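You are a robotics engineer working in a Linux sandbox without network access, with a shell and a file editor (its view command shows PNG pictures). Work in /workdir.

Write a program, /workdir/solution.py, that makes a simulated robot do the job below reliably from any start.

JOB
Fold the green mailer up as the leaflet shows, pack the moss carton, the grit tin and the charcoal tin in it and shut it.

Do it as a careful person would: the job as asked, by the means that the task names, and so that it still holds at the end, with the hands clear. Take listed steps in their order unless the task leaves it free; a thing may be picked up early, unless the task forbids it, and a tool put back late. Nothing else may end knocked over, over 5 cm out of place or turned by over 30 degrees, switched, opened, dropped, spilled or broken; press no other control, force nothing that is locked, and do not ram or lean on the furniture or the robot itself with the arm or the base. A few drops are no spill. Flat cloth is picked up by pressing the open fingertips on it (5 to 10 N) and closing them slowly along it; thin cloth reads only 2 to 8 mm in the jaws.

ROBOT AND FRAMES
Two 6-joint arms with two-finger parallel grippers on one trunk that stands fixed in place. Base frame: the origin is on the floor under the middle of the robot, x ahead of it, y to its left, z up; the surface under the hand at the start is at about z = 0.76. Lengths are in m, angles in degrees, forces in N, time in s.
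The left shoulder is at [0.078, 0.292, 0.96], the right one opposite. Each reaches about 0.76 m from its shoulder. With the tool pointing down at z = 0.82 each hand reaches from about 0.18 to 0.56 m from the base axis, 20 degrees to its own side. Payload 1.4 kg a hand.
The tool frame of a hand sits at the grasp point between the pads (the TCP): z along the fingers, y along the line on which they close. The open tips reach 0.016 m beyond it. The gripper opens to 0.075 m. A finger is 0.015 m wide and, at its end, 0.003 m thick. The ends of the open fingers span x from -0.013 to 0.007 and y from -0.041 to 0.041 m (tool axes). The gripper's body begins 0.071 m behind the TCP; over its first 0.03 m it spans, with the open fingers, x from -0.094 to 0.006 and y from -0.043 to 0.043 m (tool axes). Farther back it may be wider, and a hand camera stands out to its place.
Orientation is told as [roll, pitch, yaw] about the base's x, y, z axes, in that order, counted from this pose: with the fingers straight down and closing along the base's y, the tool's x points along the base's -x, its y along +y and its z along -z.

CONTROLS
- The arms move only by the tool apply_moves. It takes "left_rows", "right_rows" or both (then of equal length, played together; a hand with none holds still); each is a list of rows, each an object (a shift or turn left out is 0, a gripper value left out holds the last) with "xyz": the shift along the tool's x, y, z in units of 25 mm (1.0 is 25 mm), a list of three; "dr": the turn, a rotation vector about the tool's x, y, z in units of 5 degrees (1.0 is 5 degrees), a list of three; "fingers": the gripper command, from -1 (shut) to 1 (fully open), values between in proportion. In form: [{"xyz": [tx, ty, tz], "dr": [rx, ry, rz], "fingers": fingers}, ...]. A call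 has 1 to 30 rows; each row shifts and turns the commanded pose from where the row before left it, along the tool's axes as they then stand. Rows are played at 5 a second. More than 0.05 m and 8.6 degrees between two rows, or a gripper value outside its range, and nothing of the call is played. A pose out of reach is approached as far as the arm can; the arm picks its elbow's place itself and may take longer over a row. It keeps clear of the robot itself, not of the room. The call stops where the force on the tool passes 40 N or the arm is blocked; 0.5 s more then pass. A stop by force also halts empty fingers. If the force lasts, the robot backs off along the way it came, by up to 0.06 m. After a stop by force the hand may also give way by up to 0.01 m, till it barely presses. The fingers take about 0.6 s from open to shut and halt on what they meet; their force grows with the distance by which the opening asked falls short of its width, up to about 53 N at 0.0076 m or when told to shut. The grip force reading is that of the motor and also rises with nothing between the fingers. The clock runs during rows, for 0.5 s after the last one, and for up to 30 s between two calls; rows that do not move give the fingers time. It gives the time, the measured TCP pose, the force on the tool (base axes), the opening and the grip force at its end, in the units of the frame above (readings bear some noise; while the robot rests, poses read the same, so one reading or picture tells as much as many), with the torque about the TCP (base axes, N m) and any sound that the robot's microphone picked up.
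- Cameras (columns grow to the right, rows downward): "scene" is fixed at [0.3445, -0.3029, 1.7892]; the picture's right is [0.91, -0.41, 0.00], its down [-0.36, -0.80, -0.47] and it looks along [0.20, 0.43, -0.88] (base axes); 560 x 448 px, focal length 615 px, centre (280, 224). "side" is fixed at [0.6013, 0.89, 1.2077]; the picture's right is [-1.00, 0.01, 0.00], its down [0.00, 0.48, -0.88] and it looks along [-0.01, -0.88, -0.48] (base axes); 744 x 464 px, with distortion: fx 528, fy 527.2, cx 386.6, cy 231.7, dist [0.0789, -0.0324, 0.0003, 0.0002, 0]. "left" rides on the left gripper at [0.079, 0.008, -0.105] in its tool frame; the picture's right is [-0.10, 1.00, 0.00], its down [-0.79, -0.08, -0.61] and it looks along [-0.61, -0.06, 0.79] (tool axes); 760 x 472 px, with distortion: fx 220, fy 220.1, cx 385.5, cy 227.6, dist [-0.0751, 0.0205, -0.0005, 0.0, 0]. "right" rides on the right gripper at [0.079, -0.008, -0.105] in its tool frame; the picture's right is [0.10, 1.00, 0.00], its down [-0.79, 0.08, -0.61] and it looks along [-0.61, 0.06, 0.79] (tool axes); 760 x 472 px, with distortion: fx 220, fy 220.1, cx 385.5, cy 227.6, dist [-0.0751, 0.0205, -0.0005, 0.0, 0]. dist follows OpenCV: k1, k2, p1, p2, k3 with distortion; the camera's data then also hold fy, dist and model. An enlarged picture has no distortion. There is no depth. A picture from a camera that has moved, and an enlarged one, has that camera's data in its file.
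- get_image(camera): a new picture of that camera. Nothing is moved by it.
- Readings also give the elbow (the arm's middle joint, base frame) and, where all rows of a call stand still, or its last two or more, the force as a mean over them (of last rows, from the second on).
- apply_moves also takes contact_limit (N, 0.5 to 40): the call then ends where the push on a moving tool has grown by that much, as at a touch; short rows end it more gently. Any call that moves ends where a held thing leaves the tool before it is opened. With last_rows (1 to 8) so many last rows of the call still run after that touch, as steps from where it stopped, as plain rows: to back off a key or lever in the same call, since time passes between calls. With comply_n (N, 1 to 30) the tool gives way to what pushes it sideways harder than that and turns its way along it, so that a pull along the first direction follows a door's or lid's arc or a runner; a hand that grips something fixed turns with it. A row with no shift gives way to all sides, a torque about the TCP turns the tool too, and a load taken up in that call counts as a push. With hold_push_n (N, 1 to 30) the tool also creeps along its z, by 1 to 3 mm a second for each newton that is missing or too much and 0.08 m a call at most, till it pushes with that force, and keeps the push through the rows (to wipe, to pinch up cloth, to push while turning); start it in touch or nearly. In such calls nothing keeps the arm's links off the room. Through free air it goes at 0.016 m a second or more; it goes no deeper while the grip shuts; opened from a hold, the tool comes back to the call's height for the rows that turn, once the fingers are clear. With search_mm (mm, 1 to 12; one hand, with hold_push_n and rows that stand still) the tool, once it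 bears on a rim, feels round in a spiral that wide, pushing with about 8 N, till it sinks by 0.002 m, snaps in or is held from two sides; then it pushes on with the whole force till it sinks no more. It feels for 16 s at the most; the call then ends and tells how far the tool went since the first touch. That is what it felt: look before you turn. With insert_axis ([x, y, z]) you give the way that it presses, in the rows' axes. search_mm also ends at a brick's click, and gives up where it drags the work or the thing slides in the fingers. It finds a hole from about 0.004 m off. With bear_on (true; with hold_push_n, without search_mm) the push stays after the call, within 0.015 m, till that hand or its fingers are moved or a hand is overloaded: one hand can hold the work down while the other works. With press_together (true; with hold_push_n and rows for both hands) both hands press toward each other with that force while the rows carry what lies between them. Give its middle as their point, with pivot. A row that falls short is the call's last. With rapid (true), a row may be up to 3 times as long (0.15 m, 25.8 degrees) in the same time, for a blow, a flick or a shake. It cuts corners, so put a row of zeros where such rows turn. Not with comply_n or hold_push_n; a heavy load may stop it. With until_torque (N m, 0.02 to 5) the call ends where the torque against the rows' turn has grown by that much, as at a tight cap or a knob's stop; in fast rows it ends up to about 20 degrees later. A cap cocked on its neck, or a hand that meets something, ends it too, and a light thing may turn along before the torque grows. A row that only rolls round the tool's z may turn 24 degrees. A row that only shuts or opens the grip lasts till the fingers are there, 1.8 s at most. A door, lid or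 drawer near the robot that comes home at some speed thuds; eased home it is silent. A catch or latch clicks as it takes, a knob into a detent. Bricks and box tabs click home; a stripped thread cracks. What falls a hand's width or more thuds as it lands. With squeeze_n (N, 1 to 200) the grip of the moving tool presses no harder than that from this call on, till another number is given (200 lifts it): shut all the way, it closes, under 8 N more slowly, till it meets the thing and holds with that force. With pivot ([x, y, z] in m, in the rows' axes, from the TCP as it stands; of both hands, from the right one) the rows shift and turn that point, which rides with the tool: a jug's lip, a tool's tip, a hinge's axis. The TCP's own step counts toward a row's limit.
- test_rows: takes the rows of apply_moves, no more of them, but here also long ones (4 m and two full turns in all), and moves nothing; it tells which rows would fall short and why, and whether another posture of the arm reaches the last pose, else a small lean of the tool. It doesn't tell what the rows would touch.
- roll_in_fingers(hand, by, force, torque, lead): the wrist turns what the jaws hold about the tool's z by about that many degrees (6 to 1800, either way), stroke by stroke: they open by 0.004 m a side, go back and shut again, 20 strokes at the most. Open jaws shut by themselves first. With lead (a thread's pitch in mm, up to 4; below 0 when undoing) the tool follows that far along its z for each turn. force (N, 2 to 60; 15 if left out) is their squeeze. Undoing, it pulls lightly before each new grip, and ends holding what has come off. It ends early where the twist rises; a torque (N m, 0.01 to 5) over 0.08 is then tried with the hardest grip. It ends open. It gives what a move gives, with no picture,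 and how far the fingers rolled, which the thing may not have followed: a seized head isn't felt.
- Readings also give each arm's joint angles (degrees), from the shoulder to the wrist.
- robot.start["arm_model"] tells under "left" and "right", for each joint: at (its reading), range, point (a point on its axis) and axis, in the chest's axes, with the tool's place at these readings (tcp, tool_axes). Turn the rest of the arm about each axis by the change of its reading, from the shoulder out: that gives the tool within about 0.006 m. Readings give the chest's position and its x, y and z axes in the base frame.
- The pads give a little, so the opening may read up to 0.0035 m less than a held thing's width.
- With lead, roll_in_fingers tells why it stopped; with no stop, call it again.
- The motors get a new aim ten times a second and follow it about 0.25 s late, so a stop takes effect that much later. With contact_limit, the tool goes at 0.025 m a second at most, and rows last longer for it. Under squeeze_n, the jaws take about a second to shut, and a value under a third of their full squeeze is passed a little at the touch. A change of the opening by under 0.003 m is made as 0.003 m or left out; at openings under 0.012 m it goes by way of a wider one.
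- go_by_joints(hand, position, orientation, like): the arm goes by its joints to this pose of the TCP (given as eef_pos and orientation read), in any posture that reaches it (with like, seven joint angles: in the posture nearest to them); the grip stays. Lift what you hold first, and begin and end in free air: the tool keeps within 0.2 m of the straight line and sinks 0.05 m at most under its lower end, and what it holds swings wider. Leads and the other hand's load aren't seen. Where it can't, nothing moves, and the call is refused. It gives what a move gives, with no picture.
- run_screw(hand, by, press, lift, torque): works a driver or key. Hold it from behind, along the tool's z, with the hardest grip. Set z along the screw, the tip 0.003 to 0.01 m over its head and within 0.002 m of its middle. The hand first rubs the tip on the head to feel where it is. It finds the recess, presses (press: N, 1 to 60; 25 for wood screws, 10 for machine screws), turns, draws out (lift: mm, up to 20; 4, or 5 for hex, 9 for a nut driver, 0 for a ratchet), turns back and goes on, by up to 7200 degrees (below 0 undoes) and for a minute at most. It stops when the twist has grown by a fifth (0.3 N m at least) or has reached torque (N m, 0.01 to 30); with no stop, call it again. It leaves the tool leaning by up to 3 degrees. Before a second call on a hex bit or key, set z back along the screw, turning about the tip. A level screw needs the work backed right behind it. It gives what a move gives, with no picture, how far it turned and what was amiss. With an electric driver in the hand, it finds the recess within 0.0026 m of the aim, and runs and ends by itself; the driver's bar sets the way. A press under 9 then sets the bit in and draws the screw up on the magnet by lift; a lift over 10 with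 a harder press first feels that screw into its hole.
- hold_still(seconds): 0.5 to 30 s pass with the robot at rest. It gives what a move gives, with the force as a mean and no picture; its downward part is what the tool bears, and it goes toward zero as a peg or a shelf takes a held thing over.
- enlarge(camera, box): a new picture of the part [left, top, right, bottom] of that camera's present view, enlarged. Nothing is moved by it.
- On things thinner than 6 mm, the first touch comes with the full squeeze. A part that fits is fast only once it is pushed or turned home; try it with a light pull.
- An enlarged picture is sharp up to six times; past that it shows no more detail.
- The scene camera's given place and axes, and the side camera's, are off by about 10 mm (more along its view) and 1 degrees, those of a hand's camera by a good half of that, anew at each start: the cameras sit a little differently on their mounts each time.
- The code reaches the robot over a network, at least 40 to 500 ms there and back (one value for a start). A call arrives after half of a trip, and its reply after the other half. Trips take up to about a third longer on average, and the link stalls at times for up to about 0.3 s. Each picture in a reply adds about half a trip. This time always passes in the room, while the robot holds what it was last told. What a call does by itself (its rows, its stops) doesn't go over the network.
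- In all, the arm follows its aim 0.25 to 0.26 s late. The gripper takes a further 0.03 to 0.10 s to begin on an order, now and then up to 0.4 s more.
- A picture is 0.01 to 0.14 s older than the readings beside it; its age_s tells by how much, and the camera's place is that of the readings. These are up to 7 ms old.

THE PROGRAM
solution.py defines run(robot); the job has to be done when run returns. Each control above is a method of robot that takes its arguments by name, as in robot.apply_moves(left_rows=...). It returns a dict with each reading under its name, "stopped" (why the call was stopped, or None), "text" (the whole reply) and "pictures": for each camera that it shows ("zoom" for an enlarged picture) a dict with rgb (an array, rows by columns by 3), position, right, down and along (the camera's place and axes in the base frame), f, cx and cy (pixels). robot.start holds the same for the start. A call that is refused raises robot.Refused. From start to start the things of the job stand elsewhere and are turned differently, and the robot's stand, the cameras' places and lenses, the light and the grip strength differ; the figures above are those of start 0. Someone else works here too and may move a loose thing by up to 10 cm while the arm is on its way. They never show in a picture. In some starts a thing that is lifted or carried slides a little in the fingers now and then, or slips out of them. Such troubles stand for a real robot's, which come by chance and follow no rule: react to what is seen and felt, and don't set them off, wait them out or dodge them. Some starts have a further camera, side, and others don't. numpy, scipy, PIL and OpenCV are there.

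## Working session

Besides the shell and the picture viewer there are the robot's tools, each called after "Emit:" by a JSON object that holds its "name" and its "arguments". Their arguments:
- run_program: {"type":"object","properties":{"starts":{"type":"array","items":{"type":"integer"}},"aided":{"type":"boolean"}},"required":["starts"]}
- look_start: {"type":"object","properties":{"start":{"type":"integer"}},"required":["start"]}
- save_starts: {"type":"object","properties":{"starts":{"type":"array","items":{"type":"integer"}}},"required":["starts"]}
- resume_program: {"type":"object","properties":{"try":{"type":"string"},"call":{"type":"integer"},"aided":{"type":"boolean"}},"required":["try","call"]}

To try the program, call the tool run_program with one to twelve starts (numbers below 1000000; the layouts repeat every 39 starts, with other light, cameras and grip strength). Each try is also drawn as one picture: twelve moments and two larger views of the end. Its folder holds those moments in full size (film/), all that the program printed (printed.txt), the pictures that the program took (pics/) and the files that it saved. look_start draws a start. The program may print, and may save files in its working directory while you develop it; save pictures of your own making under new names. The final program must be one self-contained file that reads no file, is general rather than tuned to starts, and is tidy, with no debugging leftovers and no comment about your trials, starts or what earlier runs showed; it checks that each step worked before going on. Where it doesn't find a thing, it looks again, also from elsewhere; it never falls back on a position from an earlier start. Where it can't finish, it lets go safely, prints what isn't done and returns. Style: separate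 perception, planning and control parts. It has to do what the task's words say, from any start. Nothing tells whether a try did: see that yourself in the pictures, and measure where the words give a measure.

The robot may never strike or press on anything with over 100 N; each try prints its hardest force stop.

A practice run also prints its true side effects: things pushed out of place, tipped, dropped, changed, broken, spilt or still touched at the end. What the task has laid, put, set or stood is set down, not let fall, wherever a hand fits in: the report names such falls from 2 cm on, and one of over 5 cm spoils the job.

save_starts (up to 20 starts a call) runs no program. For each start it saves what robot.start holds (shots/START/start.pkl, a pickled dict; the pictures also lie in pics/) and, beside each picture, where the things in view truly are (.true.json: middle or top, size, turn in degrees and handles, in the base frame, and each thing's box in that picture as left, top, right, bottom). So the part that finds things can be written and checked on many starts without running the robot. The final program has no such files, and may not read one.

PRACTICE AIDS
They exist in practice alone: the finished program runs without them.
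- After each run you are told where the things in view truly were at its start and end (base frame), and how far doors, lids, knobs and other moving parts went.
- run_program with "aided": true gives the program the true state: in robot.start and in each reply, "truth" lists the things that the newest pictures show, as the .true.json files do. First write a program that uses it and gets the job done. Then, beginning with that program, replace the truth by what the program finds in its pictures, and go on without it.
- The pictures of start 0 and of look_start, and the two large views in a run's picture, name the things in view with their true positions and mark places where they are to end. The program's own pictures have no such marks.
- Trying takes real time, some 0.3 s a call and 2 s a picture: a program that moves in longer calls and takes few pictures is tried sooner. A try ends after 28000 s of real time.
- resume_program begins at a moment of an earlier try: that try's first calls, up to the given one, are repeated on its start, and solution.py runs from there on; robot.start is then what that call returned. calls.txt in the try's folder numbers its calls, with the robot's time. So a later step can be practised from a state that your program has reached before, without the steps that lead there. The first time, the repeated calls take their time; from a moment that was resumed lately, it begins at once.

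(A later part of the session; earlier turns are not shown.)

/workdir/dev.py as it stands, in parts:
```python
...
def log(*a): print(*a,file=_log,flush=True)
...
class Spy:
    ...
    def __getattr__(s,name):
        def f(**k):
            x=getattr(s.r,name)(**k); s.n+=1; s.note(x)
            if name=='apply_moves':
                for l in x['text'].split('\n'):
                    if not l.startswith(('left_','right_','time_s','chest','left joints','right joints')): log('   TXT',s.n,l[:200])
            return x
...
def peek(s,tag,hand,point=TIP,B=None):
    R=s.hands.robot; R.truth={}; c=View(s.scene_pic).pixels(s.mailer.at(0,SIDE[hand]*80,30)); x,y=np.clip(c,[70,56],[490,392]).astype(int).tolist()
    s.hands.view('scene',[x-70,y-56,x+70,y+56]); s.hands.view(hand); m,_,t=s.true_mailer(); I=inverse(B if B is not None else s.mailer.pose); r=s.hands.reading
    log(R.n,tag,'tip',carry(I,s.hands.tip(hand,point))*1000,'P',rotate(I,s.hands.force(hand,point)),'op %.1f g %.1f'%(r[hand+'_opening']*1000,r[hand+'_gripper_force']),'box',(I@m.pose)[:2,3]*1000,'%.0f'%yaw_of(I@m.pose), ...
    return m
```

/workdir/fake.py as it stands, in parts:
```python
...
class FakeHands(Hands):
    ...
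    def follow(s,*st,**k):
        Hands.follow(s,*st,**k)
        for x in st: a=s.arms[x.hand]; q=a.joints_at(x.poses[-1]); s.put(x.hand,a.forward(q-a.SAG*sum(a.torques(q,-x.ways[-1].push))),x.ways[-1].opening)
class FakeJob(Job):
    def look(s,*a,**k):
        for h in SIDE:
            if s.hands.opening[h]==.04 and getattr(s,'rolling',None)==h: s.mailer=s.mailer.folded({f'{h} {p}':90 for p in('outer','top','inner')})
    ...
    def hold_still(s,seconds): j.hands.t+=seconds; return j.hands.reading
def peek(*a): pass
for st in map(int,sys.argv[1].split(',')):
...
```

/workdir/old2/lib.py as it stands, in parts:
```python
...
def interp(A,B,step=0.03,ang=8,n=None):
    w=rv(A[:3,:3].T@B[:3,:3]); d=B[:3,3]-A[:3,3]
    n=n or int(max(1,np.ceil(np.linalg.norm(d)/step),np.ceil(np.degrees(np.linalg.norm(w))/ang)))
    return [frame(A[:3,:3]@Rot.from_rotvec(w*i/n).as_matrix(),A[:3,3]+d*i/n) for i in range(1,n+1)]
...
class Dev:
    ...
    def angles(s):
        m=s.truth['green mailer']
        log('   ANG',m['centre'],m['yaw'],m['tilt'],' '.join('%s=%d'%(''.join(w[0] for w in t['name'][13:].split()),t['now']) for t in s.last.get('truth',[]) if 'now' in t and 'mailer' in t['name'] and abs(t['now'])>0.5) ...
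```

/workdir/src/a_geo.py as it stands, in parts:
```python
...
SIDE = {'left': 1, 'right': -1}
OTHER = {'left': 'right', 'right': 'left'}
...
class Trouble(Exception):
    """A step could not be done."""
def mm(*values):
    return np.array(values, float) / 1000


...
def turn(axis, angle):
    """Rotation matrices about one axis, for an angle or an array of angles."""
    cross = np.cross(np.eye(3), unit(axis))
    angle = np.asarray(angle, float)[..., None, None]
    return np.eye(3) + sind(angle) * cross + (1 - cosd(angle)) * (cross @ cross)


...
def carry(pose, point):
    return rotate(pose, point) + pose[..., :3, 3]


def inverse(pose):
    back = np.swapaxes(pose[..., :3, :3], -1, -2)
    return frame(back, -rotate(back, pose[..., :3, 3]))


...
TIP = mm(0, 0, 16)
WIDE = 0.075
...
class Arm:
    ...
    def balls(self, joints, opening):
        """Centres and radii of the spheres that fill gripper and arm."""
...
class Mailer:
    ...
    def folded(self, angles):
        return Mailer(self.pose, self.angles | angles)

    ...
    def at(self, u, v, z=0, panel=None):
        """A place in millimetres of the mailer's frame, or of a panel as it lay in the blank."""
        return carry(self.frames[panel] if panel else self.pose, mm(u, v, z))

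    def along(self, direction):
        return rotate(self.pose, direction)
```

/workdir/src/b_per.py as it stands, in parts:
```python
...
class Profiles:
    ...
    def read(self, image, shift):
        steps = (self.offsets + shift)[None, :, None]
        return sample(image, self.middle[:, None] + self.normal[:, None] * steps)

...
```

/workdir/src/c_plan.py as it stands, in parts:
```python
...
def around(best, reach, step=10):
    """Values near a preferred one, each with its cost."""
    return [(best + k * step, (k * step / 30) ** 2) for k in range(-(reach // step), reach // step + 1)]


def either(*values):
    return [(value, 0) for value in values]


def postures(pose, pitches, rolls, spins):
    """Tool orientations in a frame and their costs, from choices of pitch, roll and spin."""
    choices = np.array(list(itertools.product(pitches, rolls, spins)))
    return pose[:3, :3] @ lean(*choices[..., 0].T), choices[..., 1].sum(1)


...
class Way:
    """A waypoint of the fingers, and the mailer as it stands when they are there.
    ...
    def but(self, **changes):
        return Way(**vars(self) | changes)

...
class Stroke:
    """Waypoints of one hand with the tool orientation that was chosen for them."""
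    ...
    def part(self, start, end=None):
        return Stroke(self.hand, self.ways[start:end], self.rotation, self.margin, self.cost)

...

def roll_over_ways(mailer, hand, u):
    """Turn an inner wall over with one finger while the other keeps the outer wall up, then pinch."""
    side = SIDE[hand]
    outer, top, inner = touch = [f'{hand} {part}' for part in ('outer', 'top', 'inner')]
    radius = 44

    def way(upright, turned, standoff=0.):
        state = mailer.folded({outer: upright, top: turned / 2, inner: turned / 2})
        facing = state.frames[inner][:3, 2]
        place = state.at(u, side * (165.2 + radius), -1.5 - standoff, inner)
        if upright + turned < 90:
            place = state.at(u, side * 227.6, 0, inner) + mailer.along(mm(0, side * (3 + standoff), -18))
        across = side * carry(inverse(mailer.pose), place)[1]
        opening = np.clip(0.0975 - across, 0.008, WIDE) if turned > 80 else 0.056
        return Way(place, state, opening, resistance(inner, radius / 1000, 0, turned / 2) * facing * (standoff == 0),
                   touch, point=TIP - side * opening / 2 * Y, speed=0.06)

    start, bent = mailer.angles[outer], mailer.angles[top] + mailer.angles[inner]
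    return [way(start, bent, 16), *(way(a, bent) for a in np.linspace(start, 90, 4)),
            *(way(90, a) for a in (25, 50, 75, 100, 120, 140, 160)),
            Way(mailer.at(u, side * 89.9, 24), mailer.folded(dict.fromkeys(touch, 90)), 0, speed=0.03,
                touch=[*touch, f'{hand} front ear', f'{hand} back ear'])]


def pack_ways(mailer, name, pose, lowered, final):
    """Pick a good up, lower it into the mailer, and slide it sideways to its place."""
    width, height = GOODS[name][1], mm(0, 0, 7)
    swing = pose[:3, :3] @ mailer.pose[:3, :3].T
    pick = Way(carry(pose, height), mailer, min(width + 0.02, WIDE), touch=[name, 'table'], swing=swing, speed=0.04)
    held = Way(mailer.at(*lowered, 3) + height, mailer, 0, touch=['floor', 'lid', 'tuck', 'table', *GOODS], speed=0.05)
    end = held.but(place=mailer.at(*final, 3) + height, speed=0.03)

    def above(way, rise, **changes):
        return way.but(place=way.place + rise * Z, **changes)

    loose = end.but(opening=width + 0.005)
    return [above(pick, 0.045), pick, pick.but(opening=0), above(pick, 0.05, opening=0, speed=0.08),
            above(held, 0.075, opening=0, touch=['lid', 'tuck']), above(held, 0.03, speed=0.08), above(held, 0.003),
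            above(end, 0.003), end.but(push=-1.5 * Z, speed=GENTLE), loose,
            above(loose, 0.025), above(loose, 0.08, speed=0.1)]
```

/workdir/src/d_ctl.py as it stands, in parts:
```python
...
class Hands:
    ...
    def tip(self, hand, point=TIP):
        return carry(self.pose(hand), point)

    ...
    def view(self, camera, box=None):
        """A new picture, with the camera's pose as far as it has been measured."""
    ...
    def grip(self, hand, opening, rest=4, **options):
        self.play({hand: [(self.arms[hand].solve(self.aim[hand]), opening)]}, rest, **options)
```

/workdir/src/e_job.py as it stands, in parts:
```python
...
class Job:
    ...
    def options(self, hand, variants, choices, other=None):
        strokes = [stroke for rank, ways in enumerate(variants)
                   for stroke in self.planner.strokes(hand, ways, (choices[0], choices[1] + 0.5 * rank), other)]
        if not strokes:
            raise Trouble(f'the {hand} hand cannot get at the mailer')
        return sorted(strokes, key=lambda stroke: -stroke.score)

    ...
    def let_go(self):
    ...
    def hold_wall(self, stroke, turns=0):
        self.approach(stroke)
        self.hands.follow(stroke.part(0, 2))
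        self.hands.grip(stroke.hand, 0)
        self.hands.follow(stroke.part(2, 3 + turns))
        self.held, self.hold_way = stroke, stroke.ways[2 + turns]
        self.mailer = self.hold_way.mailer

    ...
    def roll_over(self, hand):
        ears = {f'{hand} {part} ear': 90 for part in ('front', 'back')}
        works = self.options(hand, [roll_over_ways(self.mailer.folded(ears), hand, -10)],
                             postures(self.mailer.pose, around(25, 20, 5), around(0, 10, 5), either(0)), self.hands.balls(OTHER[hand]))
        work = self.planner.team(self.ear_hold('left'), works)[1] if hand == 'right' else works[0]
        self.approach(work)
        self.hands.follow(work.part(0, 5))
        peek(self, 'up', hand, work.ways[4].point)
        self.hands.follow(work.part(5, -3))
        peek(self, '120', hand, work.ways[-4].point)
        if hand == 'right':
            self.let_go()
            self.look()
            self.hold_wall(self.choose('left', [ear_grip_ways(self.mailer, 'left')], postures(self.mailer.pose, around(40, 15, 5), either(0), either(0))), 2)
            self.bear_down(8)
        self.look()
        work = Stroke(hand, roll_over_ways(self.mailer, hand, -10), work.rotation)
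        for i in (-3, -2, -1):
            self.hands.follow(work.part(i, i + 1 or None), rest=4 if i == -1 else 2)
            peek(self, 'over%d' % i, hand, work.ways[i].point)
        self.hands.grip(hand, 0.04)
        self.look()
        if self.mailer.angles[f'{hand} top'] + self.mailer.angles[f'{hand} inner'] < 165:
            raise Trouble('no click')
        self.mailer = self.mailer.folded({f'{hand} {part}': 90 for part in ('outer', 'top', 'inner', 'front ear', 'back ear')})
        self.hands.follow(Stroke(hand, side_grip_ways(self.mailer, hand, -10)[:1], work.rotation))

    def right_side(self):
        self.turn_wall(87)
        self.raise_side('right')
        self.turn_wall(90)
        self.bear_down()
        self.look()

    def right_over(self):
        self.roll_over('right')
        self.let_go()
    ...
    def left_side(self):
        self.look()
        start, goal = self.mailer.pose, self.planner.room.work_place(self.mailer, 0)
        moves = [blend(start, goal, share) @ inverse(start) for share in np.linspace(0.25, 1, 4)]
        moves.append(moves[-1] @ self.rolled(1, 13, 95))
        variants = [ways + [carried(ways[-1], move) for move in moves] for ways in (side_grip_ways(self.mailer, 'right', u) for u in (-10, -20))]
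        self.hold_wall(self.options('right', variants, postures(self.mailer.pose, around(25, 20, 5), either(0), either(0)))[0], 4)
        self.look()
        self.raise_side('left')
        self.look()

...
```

```bash
cd /workdir; ./pr
```

```text
runs/042_start22
== right_side 174 356s
 175 l [-58. 45. 37.] err [-0.4 -1.2 2.2] P [ 0.4 -0.6 -1.4] op 2.5
 177 l [-58. 45. 37.] err [ 0. -0.7 -0.2] P [-0.2 0.7 4.5] op 2.5
 178 r [ 0. -194. -61.] err [-0.5 -0.9 -3.4] P [-0. 0.5 0. ] op 0.0
 179 l [-58. 45. 37.] err [ 0.3 -0.1 2.4] P [-0. -0.1 -0.1] op 2.5
 180 l [-58. 45. 37.] err [2.3 0.6 3. ] P [ -0.3 -0.8 -13.7] op 2.5
 181 r [ 0. -175. 55.] err [-0.1 2.7 3.1] P [-0.2 -1.5 1. ] op 0.0
 182 l [-56. 45. 37.] err [ 0.8 -1. 3.3] P [-0.1 -0. 0.7] op 2.5
 183 l [-56. 45. 37.] err [ 2.2 -0.6 3. ] P [ -0.4 -0.2 -12. ] op 2.5
186 379s LOOK [410. 76.] 9 tilt 0 FR=89 BA=64 lfe=77 lbe=76 rfe=85 rbe=75 ro=40 rt=2 ?LI,TU,li,lw,rw
== right_over 186 379s
 188 r [-10. -93. 117.] err [ 1.7 -3. 1.2] P [-0.1 0.7 -0.3] op 56.0
190 up tip [ -8.3 -95.5 118.6] P [-0.1 0.7 -0.3] op 56.0 g 0.0 box [0. 0.] 0 FR=89 BA=64 rfe=89 rbe=88 ro=87 rt=5 ri=4
 191 r [-10. -48. 49.] err [ 3.1 -2.3 5.5] P [ 0.7 0.5 -4.5] op 49.3
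193 120 tip [ -6.9 -50.8 54.8] P [ 0.7 0.5 -4.5] op 49.3 g 0.0 box [0. 0.] 0 FR=89 BA=64 rfe=90 rbe=95 ro=90 rt=50 ri=68
 194 l [-56. 45. 37.] err [ 0.6 -0.5 2.3] P [ 0. -0.2 -0.1] op 2.5
 196 l [-55. 45. 87.] err [-2.4 -0.2 -1.7] P [-0. 0.9 2.4] op 32.5
199 396s LOOK [410. 76.] 9 tilt 0 FR=89 BA=64 lfe=77 lbe=76 rfe=90 rbe=94 ro=90 rt=51 ri=68 ?LI,TU,lt,li,lw
 201 l [42. 98. 47.] err [ 0.7 -0.8 4.2] P [ 0.8 -0.5 -2.8] op 32.5
 203 l [21. 91. 35.] err [ 3.4 -2.8 6.7] P [ 0.5 -0.1 -0.3] op 2.0
 204 l [21. 91. 35.] err [ 4.3 -4.1 7.4] P [ 1. -0.2 -9.2] op 2.0
207 409s LOOK [412. 76.] 8 tilt 1 FR=89 BA=91 lfe=77 lbe=91 rfe=89 rbe=89 ro=86 rt=53 ri=69 ?LI,TU,li,rw
 208 r [-10. -57. 36.] err [ 3.7 -1.4 4.8] P [ 0.3 -0.3 -3.1] op 40.3
210 over-3 tip [ -6.3 -58.8 41. ] P [ 0.3 -0.3 -3.1] op 40.3 g 0.4 box [0. 0.] 0 FR=89 BA=91 rfe=89 rbe=89 ro=87 rt=53 ri=86
 211 r [-10. -70. 27.] err [4.6 0.5 6.2] P [ 0.6 -0.5 -3.5] op 27.5
213 over-2 tip [ -5.4 -69.5 33.1] P [ 0.6 -0.5 -3.5] op 27.5 g 0.6 box [-1. 0.1] 0 FR=89 BA=91 rfe=89 rbe=89 ro=88 rt=54 ri=102
 214 r [-10. -90. 24.] err [ 7.2 -1.3 5. ] P [ 0.6 2.2 -4.3] op 11.8
216 over-1 tip [ -2.8 -91.2 29. ] P [ 0.6 2.2 -4.3] op 11.8 g 52.4 box [-1.3 -1.8] 1 FR=89 BA=91 rfe=90 rbe=90 ro=90 rt=57 ri=120
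220 417s LOOK [411. 74.] 9 tilt 0 FR=89 BA=91 lfe=77 lbe=90 rfe=90 rbe=90 ro=89 rt=48 ri=100 ?LI,TU,li,rw
FAILED Trouble('no click') ['right_over', 'roll_over']
223 417s LOOK [411. 74.] 9 tilt 0 FR=89 BA=91 lfe=77 lbe=90 rfe=90 rbe=90 ro=89 rt=48 ri=100 ?LI,TU,li,rw
```

```bash
cd /workdir; python3 - <<'E'
def sub(f,a,b,c=1):
    s=open(f).read(); assert a in s,(f,a); open(f,'w').write(s.replace(a,b,c))
P='src/c_plan.py'; J='src/e_job.py'
s=open(P).read(); i=s.index("def roll_over_ways"); j=s.index("def pack_ways")
s=s[:i]+'''def roll_over_ways(mailer, hand, u):
    """Turn an inner wall over with one finger while the other keeps the outer wall up, then pinch.

    The finger pushes close to the two creases and slides away from them, so that the upper one
    bends first and the tabs come down far enough.
    """
    side = SIDE[hand]
    outer, top, inner = walls = [f'{hand} {part}' for part in ('outer', 'top', 'inner')]
    touch = [*walls, f'{hand} front ear', f'{hand} back ear']

    def way(place, state, force):
        opening = np.clip(0.0975 - side * carry(inverse(mailer.pose), place)[1], 0.026, WIDE)
        return Way(place, state, opening, force * state.frames[inner][:3, 2], touch,
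                   point=TIP - side * opening / 2 * Y, speed=0.05)

    def stand(angle, standoff=0):
        state = mailer.folded({outer: angle})
        return way(state.at(u, side * 227.6, 0, inner) + mailer.along(mm(0, side * (3 + standoff), -18)), state, 0)

    def bend(first, second, radius):
        state = mailer.folded({outer: 90, top: first, inner: second})
        return way(state.at(u, side * (165.2 + radius), -1.5, inner), state, min(first / 20, 1) * 120 / (radius + 6))

    start = mailer.angles[outer]
    return [stand(start, 16), *map(stand, np.linspace(start, 76, 3)),
            *itertools.starmap(bend, [(4, 4, 17), (20, 10, 17), (40, 20, 18), (54, 38, 19), (72, 40, 21),
                                      (90, 42, 24), (90, 56, 28), (90, 70, 33)]),
            Way(mailer.at(u, side * 89.9, 24), mailer.folded(dict.fromkeys(walls, 90)), 0, touch=touch, speed=0.03)]


'''+s[j:]
open(P,'w').write(s)
sub(J,"""        self.hands.follow(work.part(0, 5))
        peek(self, 'up', hand, work.ways[4].point)
        self.hands.follow(work.part(5, -3))
        peek(self, '120', hand, work.ways[-4].point)
""","""        self.hands.follow(work.part(0, 6))
        peek(self, 'up', hand, work.ways[5].point)
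        self.hands.follow(work.part(6, 8))
        peek(self, '90', hand, work.ways[7].point)
""")
sub(J,"for i in (-3, -2, -1):","for i in range(-5, 0):")
sub(J,"""        if self.mailer.angles[f'{hand} top'] + self.mailer.angles[f'{hand} inner'] < 165:
            raise""","""        if self.mailer.angles[f'{hand} top'] + self.mailer.angles[f'{hand} inner'] < 165:
            way = work.ways[-1].but(place=work.ways[-1].place + 0.012 * Z)
            for squeeze, push in ((10, 18), (20, 30)):
                self.hands.follow(Stroke(hand, [way.but(opening=0.04)], work.rotation))
                self.hands.grip(hand, 0, 7, squeeze_n=squeeze)
                self.hands.follow(Stroke(hand, [way.but(push=-push * Z, speed=0.05)], work.rotation))
                peek(self, 'drag', hand)
                self.hands.follow(Stroke(hand, [way.but(place=self.hands.tip(hand), speed=0.08)], work.rotation))
                self.hands.grip(hand, 0.04, squeeze_n=200)
                self.look()
                if self.mailer.angles[f'{hand} top'] + self.mailer.angles[f'{hand} inner'] > 165:
                    break
        if self.mailer.angles[f'{hand} top'] + self.mailer.angles[f'{hand} inner'] < 165:
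            raise""")
E
export OMP_NUM_THREADS=1; python3 fake.py 22 -v | sed -n '/right_over/,/pack/p' | cut -c1-200;  ./mk pack 041_start22 right_ears
```

```text
right_over
     r [ -10. -186.   83.] [25, 5, 0] m 12.5
     l [34. 96. 44.] [45, 0, 0] m 0.9
         best [45, 0, 0]: 1:left wing/f=1 4:left front ear/f=1 2:left wing/f=3 3:left wing/f=5 1:left wing=5 2:left wing=5
left_side
     r [-10. -90.  32.] [35, 0, 0] m 7.4
     l [  0. 200.   9.] [20, -60, 15] m 6.3
left_over
     l [-10. 186.  83.] [30, -10, 0] m 2.5
         best [30, -10, 0]: 9:left wing/f=3 10:left wing/f=3 12:tuck=3 11:left wing/f=4 11:tuck=4 8:left wing/f=5
pack
22 [410. -55.] 458s survey 99/0s lay_out 21/1s raise_front 4/3s set_out 23/0s raise_back 1/3s overbend 1/1s left_ears -2/2s right_ears -2/2s right_side 8/1s right_over 1/1s left_side 6/1s left_over 3/
runs/041_start22/ck_right_ears_174.pkl
```

Emit:
{"name": "resume_program", "arguments": {"try": "041_start22", "call": 174, "aided": true}}

```text
start 22: the program ran to its end; ended at 454 s after 75 calls; force stops 0; side effects: refill left back ear is still touched; refill right inner is still touched; picture: runs/043_start22/film.png
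truly, at the start (base frame, m): green mailer middle [0.377, 0.072, 0.721], turned -94.0 degrees; moss carton middle [0.384, -0.323, 0.736], turned 15.0 degrees; green mailer inside top [0.381, 0.072, 0.723], turned -94.0 degrees; grit tin middle [0.359, -0.245, 0.735], turned 23.0 degrees; charcoal tin middle [0.409, -0.401, 0.736], turned 22.0 degrees; green mailer right front ear middle [0.281, -0.036, 0.721], turned to -0.0 degrees (shut 90.0, open 0.0); green mailer front wall middle [0.288, 0.079, 0.721], turned to 0.0 degrees (shut 90.0, open 0.0); goods tray middle [0.384, -0.323, 0.725], turned 18.0 degrees; green mailer right outer wall middle [0.368, -0.054, 0.721], turned to -0.0 degrees (shut 90.0, open 0.0); green mailer right wall top middle [0.365, -0.089, 0.721], turned to 0.0 degrees (shut 90.0, open 0.0); green mailer right inner wall middle [0.362, -0.124, 0.721], turned to 0.0 degrees (shut 90.0, open 0.0); green mailer right back ear middle [0.456, -0.049, 0.721], turned to 0.0 degrees (shut 90.0, open 0.0); green mailer left front ear middle [0.298, 0.193, 0.721], turned to -0.0 degrees (shut 90.0, open 0.0); green mailer back wall middle [0.466, 0.065, 0.721], turned to -0.0 degrees (shut 90.0, open 0.0); green mailer left outer wall middle [0.386, 0.198, 0.721], turned to -0.0 degrees (shut 90.0, open 0.0); green mailer left wall top middle [0.389, 0.234, 0.721], turned to 0.0 degrees (shut 90.0, open 0.0)
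truly, at the end (base frame, m): green mailer middle [0.405, 0.069, 0.722], turned -81.0 degrees; moss carton middle [0.384, -0.323, 0.736], turned 15.0 degrees; green mailer inside top [0.409, 0.069, 0.723], turned -81.0 degrees; grit tin middle [0.359, -0.245, 0.735], turned 23.0 degrees; charcoal tin middle [0.409, -0.401, 0.736], turned 22.0 degrees; green mailer right wall top middle [0.419, -0.021, 0.787], turned to 87.8 degrees (shut 90.0, open 0.0); green mailer right outer wall middle [0.419, -0.024, 0.754], turned to 88.9 degrees (shut 90.0, open 0.0); green mailer right inner wall middle [0.416, 0.0, 0.761], turned to 58.2 degrees (shut 90.0, open 0.0); green mailer right front ear middle [0.387, -0.025, 0.753], turned to 89.4 degrees (shut 90.0, open 0.0); green mailer left back ear middle [0.422, 0.162, 0.752], turned to 90.1 degrees (shut 90.0, open 0.0); green mailer left front ear middle [0.359, 0.158, 0.753], turned to 77.3 degrees (shut 90.0, open 0.0); green mailer right back ear middle [0.449, -0.016, 0.752], turned to 89.5 degrees (shut 90.0, open 0.0); green mailer left outer wall middle [0.386, 0.193, 0.722], turned to 0.8 degrees (shut 90.0, open 0.0); green mailer left wall top middle [0.38, 0.229, 0.722], turned to 1.1 degrees (shut 90.0, open 0.0); green mailer left lid wing middle [0.442, 0.182, 0.842], turned to 0.1 degrees (shut 90.0, open 0.0); green mailer right lid wing middle [0.474, -0.028, 0.842], turned to 1.0 degrees (shut 90.0, open 0.0)
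truly, parts that move: green mailer right front ear turns from 90 (shut) to 0 (open) degrees: -0 at the start, -0 to 90.2 on the way, 89.4 at the end; green mailer front wall turns from 90 (shut) to 0 (open) degrees: 0 at the start, 0 to 89.8 on the way, 89.2 at the end; green mailer right outer wall turns from 90 (shut) to 0 (open) degrees: -0 at the start, -0 to 90.4 on the way, 88.9 at the end; green mailer right wall top turns from 90 (shut) to 0 (open) degrees: 0 at the start, 0 to 98.4 on the way, 87.8 at the end; green mailer right inner wall turns from 90 (shut) to 0 (open) degrees: 0 at the start, 0 to 74.7 on the way, 58.2 at the end; green mailer right back ear turns from 90 (shut) to 0 (open) degrees: 0 at the start, 0 to 98.7 on the way, 89.5 at the end; green mailer left front ear turns from 90 (shut) to 0 (open) degrees: -0 at the start, -0 to 77.5 on the way, 77.3 at the end; green mailer back wall turns from 90 (shut) to 0 (open) degrees: -0 at the start, -0 to 64.1 on the way, 64.1 at the end
```

```bash
cd /workdir; ./pr | tail -n +13
```

```text
 188 r [-10. -84. 88.] err [-0.1 4.9 2.7] P [-0.3 3.5 -1.9] op 25.7
190 up tip [-10.1 -78.8 91.2] P [-0.3 3.5 -1.9] op 25.7 g 0.0 box [0. 0.] 0 FR=89 BA=64 rfe=90 rbe=92 ro=90 rt=29 ri=12
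 191 r [-10. -69. 71.] err [ 1.4 -0.8 4.3] P [ 0.5 0.3 -7. ] op 29.0
193 90 tip [ -8.6 -69.5 75.7] P [ 0.5 0.3 -7. ] op 29.0 g 0.1 box [0. 0.] 0 FR=89 BA=64 rfe=90 rbe=98 ro=90 rt=66 ri=19
 194 l [-56. 45. 37.] err [ 1.6 -0.4 2.3] P [-0.1 -0.3 -0.1] op 2.5
 196 l [-55. 45. 87.] err [-1.6 0.8 -1.7] P [-0.2 0.6 2.3] op 32.5
199 396s LOOK [411. 76.] 9 tilt 0 FR=89 BA=64 lfe=77 lbe=76 rfe=90 rbe=99 ro=90 rt=66 ri=19 ?LI,TU,lt,li,lw
 201 l [42. 98. 47.] err [-0. -0.1 4.4] P [ 0.3 -0.2 -1. ] op 32.5
 203 l [21. 91. 35.] err [ 1.4 -1.7 4.5] P [ 1.2 -0.2 -1.3] op 2.0
 204 l [21. 91. 35.] err [ 2.8 -2. 5.4] P [ 0.5 -0. -9. ] op 2.0
207 409s LOOK [411. 76.] 8 tilt 0 FR=90 BA=91 lfe=77 lbe=90 rfe=90 rbe=90 ro=90 rt=70 ri=17 ?LI,TU,li
 208 r [-10. -67. 62.] err [ 2.8 -5.9 1.4] P [-0.6 -0.9 -4.2] op 32.0
210 over-5 tip [ -7.2 -72.6 63.6] P [-0.6 -0.9 -4.2] op 32.0 g 0.2 box [0. 0.] 0 FR=90 BA=91 rfe=89 rbe=89 ro=88 rt=94 ri=21
 211 r [-10. -68. 52.] err [ 3.6 -5.8 5.9] P [ 0.7 -1. -6.6] op 29.3
213 over-4 tip [ -6.4 -73.3 57.4] P [ 0.7 -1. -6.6] op 29.3 g 0.3 box [0. 0.] 0 FR=90 BA=91 rfe=89 rbe=89 ro=88 rt=98 ri=32
 214 r [-10. -69. 44.] err [ 4.9 -4.1 8.6] P [ 0.6 -1.4 -5.6] op 29.3
216 over-3 tip [ -5.1 -73.6 52.7] P [ 0.6 -1.4 -5.6] op 29.3 g 0.4 box [0. 0.] 0 FR=90 BA=91 rfe=89 rbe=89 ro=89 rt=98 ri=41
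 217 r [-10. -74. 36.] err [ 5.8 0.1 10.2] P [ 1. -1.5 -5.7] op 26.2
219 over-2 tip [ -4.2 -73.6 46.2] P [ 1. -1.5 -5.7] op 26.2 g 0.8 box [ 1. -0.1] 0 FR=89 BA=91 rfe=89 rbe=90 ro=89 rt=98 ri=50
 220 r [-10. -90. 24.] err [ 5.8 1.9 19.3] P [ 3.7 2.2 -11. ] op 15.5
222 over-1 tip [ -4.2 -88. 43.3] P [ 3.7 2.2 -11. ] op 15.5 g 52.7 box [ 1. -0.1] 1 FR=89 BA=91 rfe=90 rbe=90 ro=89 rt=93 ri=70
226 422s LOOK [412. 76.] 9 tilt 0 FR=89 BA=91 lfe=77 lbe=90 rfe=89 rbe=89 ro=89 rt=91 ri=56 ?LI,TU,li,rw
 227 r [-10. -90. 36.] err [5.2 5.9 0.5] P [-1.5 -1.2 2.4] op 40.5
 229 r [-10. -90. 36.] err [5.1 2.8 3.2] P [ -1.1 -0.7 -18.4] op 19.0
231 drag tip [ -7.4 -86.9 39.2] P [ -1.1 -0.7 -18.4] op 19.0 g 10.7 box [0. 0.] 0 FR=89 BA=91 rfe=90 rbe=90 ro=89 rt=96 ri=66
 232 r [ -5. -87. 39.] err [-1.5 1.4 -0.9] P [-0.9 -0.7 2.7] op 19.0
236 436s LOOK [412. 76.] 9 tilt 0 FR=90 BA=91 lfe=77 lbe=90 rfe=89 rbe=90 ro=89 rt=93 ri=50 ?LI,TU,li
 237 r [-10. -90. 36.] err [5.1 5.1 2.6] P [ 0.6 0. -2.9] op 40.0
 239 r [-10. -90. 36.] err [3.3 1.1 1.3] P [ -2.2 -1.4 -29.6] op 17.5
241 drag tip [ -9.2 -88.5 37.3] P [ -2.2 -1.4 -29.6] op 17.5 g 15.9 box [0. 0.] 0 FR=89 BA=91 rfe=90 rbe=90 ro=89 rt=91 ri=73
 242 r [ -7. -89. 37.] err [1.9 1.9 1.3] P [-0.3 -0.2 0.2] op 17.3
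246 452s LOOK [412. 76.] 9 tilt 0 FR=90 BA=91 lfe=77 lbe=90 rfe=89 rbe=90 ro=89 rt=88 ri=58 ?LI,TU,li
FAILED Trouble('no click') ['right_over', 'roll_over']
249 452s LOOK [412. 76.] 9 tilt 0 FR=90 BA=91 lfe=77 lbe=90 rfe=89 rbe=90 ro=89 rt=88 ri=58 ?LI,TU,li
```

```bash
cd /workdir; python3 - <<'E'
def sub(f,a,b,c=1):
    s=open(f).read(); assert a in s,(f,a); open(f,'w').write(s.replace(a,b,c))
P='src/c_plan.py'; J='src/e_job.py'
sub(P,"""(72, 40, 21),
                                      (90, 42, 24), (90, 56, 28), (90, 70, 33)]),
            Way(mailer.at(u, side * 89.9, 24), mailer.folded(dict.fromkeys(walls, 90)), 0, touch=touch, speed=0.03)]""","""(72, 40, 23),
                                      (86, 40, 33), (86, 48, 48), (86, 62, 54), (84, 80, 54)]),
            Way(mailer.at(u, side * 89.9, 13), mailer.folded(dict.fromkeys(walls, 90)), 0, touch=[*touch, 'floor'], speed=0.03)]""")
sub(P,"opening = np.clip(0.0975 - side * carry(inverse(mailer.pose), place)[1], 0.026, WIDE)","opening = np.clip(0.099 - side * carry(inverse(mailer.pose), place)[1], 0.026, WIDE)")
s=open(J).read(); i=s.index("        self.hands.follow(work.part(0, 6))"); j=s.index("        if hand == 'right':\n            self.let_go()")
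s=s[:i]+"        self.hands.follow(work.part(0, 8))\n"+s[j:]
i=s.index("        for i in range(-5, 0):"); j=s.index("        self.mailer = self.mailer.folded({f'{hand} {part}': 90 for part in ('outer', 'top', 'inner', 'front ear', 'back ear')})")
s=s[:i]+'''        self.hands.follow(work.part(-6, -1))
        peek(self, 'over', hand, work.ways[-2].point)
        for squeeze, push in ((14, 14), (30, 25), (8, 20)):
            self.hands.follow(work.part(-1), rest=7, squeeze_n=squeeze)
            peek(self, 'pinch', hand)
            self.hands.follow(Stroke(hand, [work.ways[-1].but(push=-push * Z, speed=0.05)], work.rotation))
            peek(self, 'drag', hand)
            self.hands.follow(Stroke(hand, [work.ways[-1].but(speed=0.08)], work.rotation))
            self.hands.grip(hand, 0.04, squeeze_n=200)
            self.look()
            if self.mailer.angles[f'{hand} top'] + self.mailer.angles[f'{hand} inner'] > 170:
                break
        else:
            raise Trouble('no click')
'''+s[j:]
open(J,'w').write(s)
E
export OMP_NUM_THREADS=1; python3 fake.py 22 -v | sed -n '/right_over/,/pack/p' | cut -c1-200;  ./mk pack 041_start22 right_ears
```

```text
right_over
     r [ -10. -186.   83.] [20, 5, 0] m 9.7
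     l [34. 96. 44.] [45, 0, 0] m 0.9
         best [45, 0, 0]: 1:left wing/f=1 4:left front ear/f=1 2:left wing/f=3 3:left wing/f=5 1:left wing=5 2:left wing=5
left_side
     r [-10. -90.  32.] [35, 0, 0] m 7.4
     l [  0. 200.   9.] [20, -60, 15] m 6.3
left_over
     l [-10. 186.  83.] [30, -10, 0] m 0.3
         best [30, -10, 0]: 11:tuck=0 12:tuck=1 13:front/f=2 10:tuck=2 9:left wing/f=2 10:left wing/f=2
pack
22 [410. -55.] 460s survey 99/0s lay_out 21/1s raise_front 4/3s set_out 23/0s raise_back 1/4s overbend 1/1s left_ears -2/2s right_ears -2/2s right_side 8/1s right_over 1/1s left_side 6/1s left_over 0/
runs/041_start22/ck_right_ears_174.pkl
```

Emit:
{"name": "resume_program", "arguments": {"try": "041_start22", "call": 174, "aided": true}}

```text
start 22: the program ran to its end; ended at 456 s after 76 calls; force stops 0; side effects: refill right inner is still touched; picture: runs/044_start22/film.png
truly, at the start (base frame, m): green mailer middle [0.377, 0.072, 0.721], turned -94.0 degrees; moss carton middle [0.384, -0.323, 0.736], turned 15.0 degrees; green mailer inside top [0.381, 0.072, 0.723], turned -94.0 degrees; grit tin middle [0.359, -0.245, 0.735], turned 23.0 degrees; charcoal tin middle [0.409, -0.401, 0.736], turned 22.0 degrees; green mailer right front ear middle [0.281, -0.036, 0.721], turned to -0.0 degrees (shut 90.0, open 0.0); green mailer front wall middle [0.288, 0.079, 0.721], turned to 0.0 degrees (shut 90.0, open 0.0); goods tray middle [0.384, -0.323, 0.725], turned 18.0 degrees; green mailer right outer wall middle [0.368, -0.054, 0.721], turned to -0.0 degrees (shut 90.0, open 0.0); green mailer right wall top middle [0.365, -0.089, 0.721], turned to 0.0 degrees (shut 90.0, open 0.0); green mailer right inner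 wall middle [0.362, -0.124, 0.721], turned to 0.0 degrees (shut 90.0, open 0.0); green mailer right back ear middle [0.456, -0.049, 0.721], turned to 0.0 degrees (shut 90.0, open 0.0); green mailer left front ear middle [0.298, 0.193, 0.721], turned to -0.0 degrees (shut 90.0, open 0.0); green mailer back wall middle [0.466, 0.065, 0.721], turned to -0.0 degrees (shut 90.0, open 0.0); green mailer left outer wall middle [0.386, 0.198, 0.721], turned to -0.0 degrees (shut 90.0, open 0.0); green mailer left wall top middle [0.389, 0.234, 0.721], turned to 0.0 degrees (shut 90.0, open 0.0)
truly, at the end (base frame, m): green mailer middle [0.407, 0.049, 0.722], turned -90.0 degrees; moss carton middle [0.384, -0.323, 0.736], turned 15.0 degrees; green mailer inside top [0.411, 0.049, 0.723], turned -90.0 degrees; grit tin middle [0.359, -0.245, 0.735], turned 23.0 degrees; charcoal tin middle [0.409, -0.401, 0.736], turned 22.0 degrees; green mailer right inner wall middle [0.407, -0.116, 0.757], turned to 55.6 degrees (shut 90.0, open 0.0); green mailer right wall top middle [0.407, -0.112, 0.723], turned to 32.9 degrees (shut 90.0, open 0.0); green mailer right outer wall middle [0.407, -0.077, 0.722], turned to 0.1 degrees (shut 90.0, open 0.0); green mailer right front ear middle [0.367, -0.047, 0.757], turned to 75.5 degrees (shut 90.0, open 0.0); green mailer right back ear middle [0.449, -0.048, 0.758], turned to 74.2 degrees (shut 90.0, open 0.0); green mailer right lid wing middle [0.498, -0.057, 0.836], turned to -1.3 degrees (shut 90.0, open 0.0); green mailer front wall middle [0.344, 0.049, 0.753], turned to 77.7 degrees (shut 90.0, open 0.0); green mailer back wall middle [0.473, 0.049, 0.753], turned to 73.7 degrees (shut 90.0, open 0.0); green mailer lid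 middle [0.498, 0.049, 0.837], turned to -0.5 degrees (shut 90.0, open 0.0); goods tray middle [0.384, -0.323, 0.725], turned 18.0 degrees; green mailer tuck flap middle [0.523, 0.048, 0.917], turned to -0.4 degrees (shut 90.0, open 0.0)
truly, parts that move: green mailer right front ear turns from 90 (shut) to 0 (open) degrees: -0 at the start, -0 to 89.5 on the way, 75.5 at the end; green mailer front wall turns from 90 (shut) to 0 (open) degrees: 0 at the start, 0 to 89.8 on the way, 77.7 at the end; green mailer right outer wall turns from 90 (shut) to 0 (open) degrees: -0 at the start, -0 to 89.9 on the way, 0.1 at the end; green mailer right wall top turns from 90 (shut) to 0 (open) degrees: 0 at the start, 0 to 91.3 on the way, 32.9 at the end; green mailer right inner wall turns from 90 (shut) to 0 (open) degrees: 0 at the start, 0 to 109.7 on the way, 55.6 at the end; green mailer right back ear turns from 90 (shut) to 0 (open) degrees: 0 at the start, 0 to 96.1 on the way, 74.2 at the end; green mailer left front ear turns from 90 (shut) to 0 (open) degrees: -0 at the start, -0 to 77.5 on the way, 76.9 at the end; green mailer back wall turns from 90 (shut) to 0 (open) degrees: -0 at the start, -0 to 77.2 on the way, 73.7 at the end
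```

```bash
cd /workdir; ./pr | tail -n +13
```

```text
 188 r [-10. -69. 71.] err [ 3.4 -1.2 4.7] P [-0.1 0.2 -6.2] op 29.0
 189 l [-56. 45. 37.] err [ 1. -0.9 2.4] P [-0.2 0.1 0.9] op 2.5
 191 l [-55. 45. 87.] err [-1.7 0.4 -1.2] P [-0.1 0.6 2.4] op 32.5
194 394s LOOK [411. 76.] 9 tilt 0 FR=89 BA=64 lfe=77 lbe=76 rfe=89 rbe=96 ro=89 rt=67 ri=17 ?LI,TU,lt,li,lw
 196 l [42. 98. 47.] err [ 1.2 -0.2 4.1] P [ 0.3 -0.2 -1.3] op 32.5
 198 l [21. 91. 35.] err [ 2.7 -2.9 5.2] P [-0.3 0.1 1.4] op 2.0
 199 l [21. 91. 35.] err [ 3.4 -4.1 6.1] P [ 0.9 -0.1 -8.7] op 2.0
202 407s LOOK [412. 76.] 8 tilt 1 FR=89 BA=90 lfe=77 lbe=91 rfe=90 rbe=90 ro=89 rt=71 ri=15 rw=-2 ?LI,TU,li
 203 r [-10. -70. 16.] err [3.7 0.9 6.2] P [ 0.1 -1.2 -2.4] op 29.3
205 over tip [ -6.3 -69.2 21.9] P [ 0.1 -1.2 -2.4] op 29.3 g 1.1 box [0. 0.] 0 FR=89 BA=90 rfe=89 rbe=90 ro=89 rt=91 ri=68
 206 r [-10. -90. 13.] err [3.8 5.2 6.8] P [ 0.5 0.1 -2.7] op 21.7
208 pinch tip [ -6.2 -84.7 19.8] P [ 0.5 0.1 -2.7] op 21.7 g 13.7 box [0. 0.] 0 FR=89 BA=90 rfe=89 rbe=90 ro=89 rt=88 ri=77
 209 r [-10. -90. 13.] err [5.4 5.5 9.4] P [ 0. -0.3 -17. ] op 21.5
211 drag tip [ -4.6 -84.4 22.4] P [ 0. -0.3 -17. ] op 21.5 g 11.9 box [0. 0.] 0 FR=89 BA=90 rfe=89 rbe=90 ro=89 rt=87 ri=78
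 212 r [-10. -90. 13.] err [3.7 5.1 6.8] P [ 0.3 -0.1 -2.1] op 21.3
216 420s LOOK [412. 76.] 8 tilt 0 FR=89 BA=90 lfe=77 lbe=91 rfe=89 rbe=90 ro=89 rt=87 ri=69 rw=-2 ?LI,TU,li,rw
 217 r [-10. -90. 13.] err [3.3 2.8 6.7] P [ 0.3 -0. -1.9] op 15.0
219 pinch tip [ -6.7 -87.1 19.7] P [ 0.3 -0. -1.9] op 15.0 g 26.4 box [0. 0.] 0 FR=89 BA=90 rfe=90 rbe=90 ro=89 rt=74 ri=99
 220 r [-10. -90. 13.] err [ 1.2 -2.3 4.7] P [ -0.9 -0.4 -27.3] op 10.7
222 drag tip [ -8.8 -92.2 17.7] P [ -0.9 -0.4 -27.3] op 10.7 g 25.1 box [0. 0.] 0 FR=89 BA=90 rfe=90 rbe=90 ro=90 rt=70 ri=109
 223 r [-10. -90. 13.] err [3.7 0.8 6. ] P [ 0.6 0.8 -3.4] op 10.3
227 434s LOOK [412. 76.] 8 tilt 0 FR=89 BA=90 lfe=77 lbe=91 rfe=90 rbe=90 ro=90 rt=69 ri=110 rw=-2 ?LI,TU,li,rw
 228 r [-10. -90. 82.] err [-3.3 -0.7 -5.6] P [-0.5 -0.4 3.2] op 40.3
 229 l [21. 91. 35.] err [ 1.6 -1.4 4.5] P [ 1.9 -0.5 -2.3] op 2.0
 231 l [18. 91. 84.] err [-1.1 0.9 -0.7] P [ 1. -0.4 -0.8] op 32.0
== left_side 232 445s
236 445s LOOK [412. 76.] 8 tilt 0 FR=89 BA=77 lfe=77 lbe=91 rfe=86 rbe=76 ro=50 rt=50 ri=64 ?lbe,lo,lt,li,lw
 238 r [-10. -90. 32.] err [ 3.1 -4. 3.1] P [ 0. 1. -2.1] op 40.5
 240 r [-10. -90. 32.] err [6.7 9. 4. ] P [ 0.5 -0.7 -3.8] op 2.0
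245 454s LOOK [414. 56.] 0 tilt 0 FR=78 BA=74 lfe=77 lbe=91 rfe=76 rbe=74 rt=33 ri=56 ?lfe,lbe,lo,lt,li,lw
FAILED Trouble('the left hand cannot get at the mailer') ['left_side', 'raise_side', 'choose', 'options']
250 454s LOOK [414. 56.] 0 tilt 0 FR=78 BA=74 lfe=77 lbe=91 rfe=76 rbe=74 rt=33 ri=56 ?lfe,lbe,lo,lt,li,lw
```

```bash
cd /workdir; python3 - <<'E'
def sub(f,a,b,c=1):
    s=open(f).read(); assert a in s,(f,a); open(f,'w').write(s.replace(a,b,c))
P='src/c_plan.py'; J='src/e_job.py'
sub(P,"""            Way(mailer.at(u, side * 89.9, 13), mailer.folded(dict.fromkeys(walls, 90)), 0, touch=[*touch, 'floor'], speed=0.03)]""",
"""            Way(mailer.at(u, side * 89.9, 11), mailer.folded(dict.fromkeys(walls, 90)), 0, touch=[*touch, 'floor'], speed=0.03)]""")
sub(J,"postures(self.mailer.pose, around(25, 20, 5), around(0, 10, 5), either(0)), self.hands.balls(OTHER[hand]))","postures(self.mailer.pose, around(25, 20, 5), either(SIDE[hand] * 2), either(0)), self.hands.balls(OTHER[hand]))")
s=open(J).read()
i=s.index("        peek(self, 'over', hand"); j=s.index("        self.mailer = self.mailer.folded({f'{hand} {part}': 90 for part in ('outer', 'top', 'inner', 'front ear', 'back ear')})")
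s=s[:i]+'''        def locked():
            A = peek(self, 'check', hand).angles
            return A[f'{hand} top'] > 80 and A[f'{hand} top'] + A[f'{hand} inner'] > 172
        for squeeze, push, roll in ((35, 14, 0), (200, 22, 4), (0, 0, 0)):
            way = work.ways[-1].but(swing=turn(self.mailer.along(X), SIDE[hand] * roll))
            if squeeze:
                self.hands.follow(Stroke(hand, [way], work.rotation), rest=7, squeeze_n=squeeze)
                locked()
                self.hands.follow(Stroke(hand, [way.but(push=-push * Z, speed=0.05)], work.rotation), rest=4, squeeze_n=8)
                locked()
                self.hands.follow(Stroke(hand, [way.but(speed=0.08)], work.rotation))
                self.hands.grip(hand, 0.03, squeeze_n=200)
            else:
                up = way.but(place=way.place + 0.072 * Z, speed=0.06)
                self.hands.follow(Stroke(hand, [up.but(opening=0.03), up.but(opening=0.03), up], work.rotation))
                down = way.but(place=way.place + 0.061 * Z, speed=0.02)
                self.hands.follow(Stroke(hand, [down, down.but(push=-25 * Z, speed=0.05)], work.rotation))
                locked()
                self.hands.follow(Stroke(hand, [up], work.rotation))
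            if locked():
                break
        else:
            raise Trouble('no click')
'''+s[j:]
open(J,'w').write(s)
sub('fake.py',"def peek(*a): pass","def peek(s,tag,h,*a): return s.mailer.folded({f'{h} {p}':90 for p in('outer','top','inner')})")
sub('dev.py',"""            if name=='apply_moves':
""","""            if name in('apply_moves','hold_still'):
                for k2 in x:
                    if k2 not in('text','pictures','truth','stopped','time_s') and not k2.startswith(('left_','right_','chest')): log('   KEY',s.n,k2,x[k2])
""")
sub('dev.py',"s.hands.view('scene',[x-70,y-56,x+70,y+56]); s.hands.view(hand); m","s.hands.view('scene',[x-60,y-48,x+60,y+48]); m")
E
export OMP_NUM_THREADS=1; python3 fake.py 22 -v | sed -n '/right_over/,/pack/p' | cut -c1-200;  ./mk pack 041_start22 right_ears
```

```text
right_over
     r [ -10. -186.   83.] [15, -2, 0] m 2.8
         best [15, -2, 0]: 10:arm=3 11:arm=7 9:arm=7 13:right top=9 13:right inner=9 13:right outer=10
     l [34. 96. 44.] [45, 0, 0] m 0.9
         best [45, 0, 0]: 1:left wing/f=1 4:left front ear/f=1 2:left wing/f=3 3:left wing/f=5 1:left wing=5 2:left wing=5
left_side
     r [-10. -90.  32.] [35, 0, 0] m 7.4
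     l [  0. 200.   9.] [20, -60, 15] m 6.3
left_over
  ! left best [44, -65, 46]: 1:table=7 4:left inner=8 9:left inner=8 7:left wing/f=10 7:left wing=11 5:left inner=13
  ! left best [45, 2, 0]: 13:front/f=-14 10:arm=-14 12:front/f=-11 9:arm=-11 13:left inner=-10 11:front/f=-9
22 [410. -55.] 355s survey 99/0s lay_out 21/1s raise_front 4/3s set_out 23/0s raise_back 1/3s overbend 1/1s left_ears -2/2s right_ears -2/2s right_side 8/1s right_over 1/1s left_side 6/1s left_over FA
runs/041_start22/ck_right_ears_174.pkl
```

```bash
cd /workdir; python3 - <<'E'
def sub(f,a,b,c=1):
    s=open(f).read(); assert a in s,(f,a); open(f,'w').write(s.replace(a,b,c))
P='src/c_plan.py'; J='src/e_job.py'
sub(P,"""                   point=TIP - side * opening / 2 * Y, speed=0.05)""","""                   swing=turn(mailer.along(X), -side * np.interp(state.angles[inner], [50, 80], [12, 4])),
                   point=TIP - side * opening / 2 * Y, speed=0.05)""")
E
export OMP_NUM_THREADS=1; python3 fake.py 22 -v | sed -n '/right_over/,/pack/p' | cut -c1-200;  ./mk pack 041_start22 right_ears
```

```text
right_over
     r [ -10. -186.   83.] [15, -2, 0] m 9.5
     l [34. 96. 44.] [45, 0, 0] m 0.9
         best [45, 0, 0]: 1:left wing/f=1 4:left front ear/f=1 2:left wing/f=3 3:left wing/f=5 1:left wing=5 2:left wing=5
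left_side
     r [-10. -90.  32.] [35, 0, 0] m 7.4
     l [  0. 200.   9.] [20, -60, 15] m 6.3
left_over
  ! left best [44, -65, 46]: 1:table=7 4:left inner=8 9:left inner=8 7:left wing/f=10 7:left wing=11 5:left inner=13
  ! left best [30, 2, 0]: 13:arm=-6 13:front/f=-0 12:arm=1 13:left top=2 13:left inner=2 13:tuck=3
22 [410. -55.] 355s survey 99/0s lay_out 21/1s raise_front 4/3s set_out 23/0s raise_back 1/3s overbend 1/2s left_ears -2/2s right_ears -2/2s right_side 8/1s right_over 1/1s left_side 6/2s left_over FA
runs/041_start22/ck_right_ears_174.pkl
```

```bash
cd /workdir; python3 - <<'E'
def sub(f,a,b,c=1):
    s=open(f).read(); assert a in s,(f,a); open(f,'w').write(s.replace(a,b,c))
P='src/c_plan.py'; J='src/e_job.py'
sub(J,"for u in (-10, -20))]","for u in (0, -10, 10, 20))]")
sub(J,"""        self.hold_wall(self.options('right', variants, postures(self.mailer.pose, around(25, 20, 5), either(0), either(0)))[0], 4)
""","""        grips = self.options('right', variants, postures(self.mailer.pose, around(45, 15, 5), either(0), either(0)))
        self.hold_wall(grips[0], 4)
""")
E
export OMP_NUM_THREADS=1; python3 fake.py 22 -v | sed -n '/right_over/,/pack/p' | cut -c1-200;  ./mk pack 041_start22 right_ears
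```

```text
right_over
     r [ -10. -186.   83.] [15, -2, 0] m 9.5
     l [34. 96. 44.] [45, 0, 0] m 0.9
         best [45, 0, 0]: 1:left wing/f=1 4:left front ear/f=1 2:left wing/f=3 3:left wing/f=5 1:left wing=5 2:left wing=5
left_side
     r [  0. -90.  32.] [40, 0, 0] m 9.3
     l [  0. 200.   9.] [20, -60, 15] m 6.3
left_over
  ! left best [44, -65, 46]: 1:table=7 4:left inner=8 9:left inner=8 7:left wing/f=10 7:left wing=11 5:left inner=13
  ! left best [30, 2, 0]: 13:arm=-4 13:front/f=-0 13:left top=2 13:left inner=2 13:tuck=3 12:arm=3
22 [410. -55.] 355s survey 99/0s lay_out 21/1s raise_front 4/3s set_out 23/0s raise_back 1/3s overbend 1/1s left_ears -2/2s right_ears -2/2s right_side 8/1s right_over 1/1s left_side 6/1s left_over FA
runs/041_start22/ck_right_ears_174.pkl
```

```bash
cd /workdir; sed -i 's/either(SIDE\[hand\] \* 2), either(0)), self.hands/either(0), either(0)), self.hands/; s/\[50, 80\], \[12, 4\]/[50, 80], [10, 3]/' src/e_job.py src/c_plan.py
export OMP_NUM_THREADS=1; python3 fake.py 22 -v | sed -n '/right_over/,/pack/p' | cut -c1-200;  ./mk pack 041_start22 right_ears
```

```text
right_over
     r [ -10. -186.   83.] [15, 0, 0] m 9.5
     l [34. 96. 44.] [45, 0, 0] m 0.9
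         best [45, 0, 0]: 1:left wing/f=1 4:left front ear/f=1 2:left wing/f=3 3:left wing/f=5 1:left wing=5 2:left wing=5
left_side
     r [  0. -90.  32.] [40, 0, 0] m 9.3
     l [  0. 200.   9.] [20, -60, 15] m 6.3
left_over
     l [-10. 186.  83.] [30, 0, 0] m -0.0
         best [30, 0, 0]: 13:front/f=-0 13:left top=2 13:left outer=2 13:left inner=2 13:arm=3 13:tuck=3
pack
22 [410. -55.] 461s survey 99/0s lay_out 21/1s raise_front 4/3s set_out 23/0s raise_back 1/3s overbend 1/1s left_ears -2/2s right_ears -2/2s right_side 8/1s right_over 1/1s left_side 6/1s left_over -0
runs/041_start22/ck_right_ears_174.pkl
```

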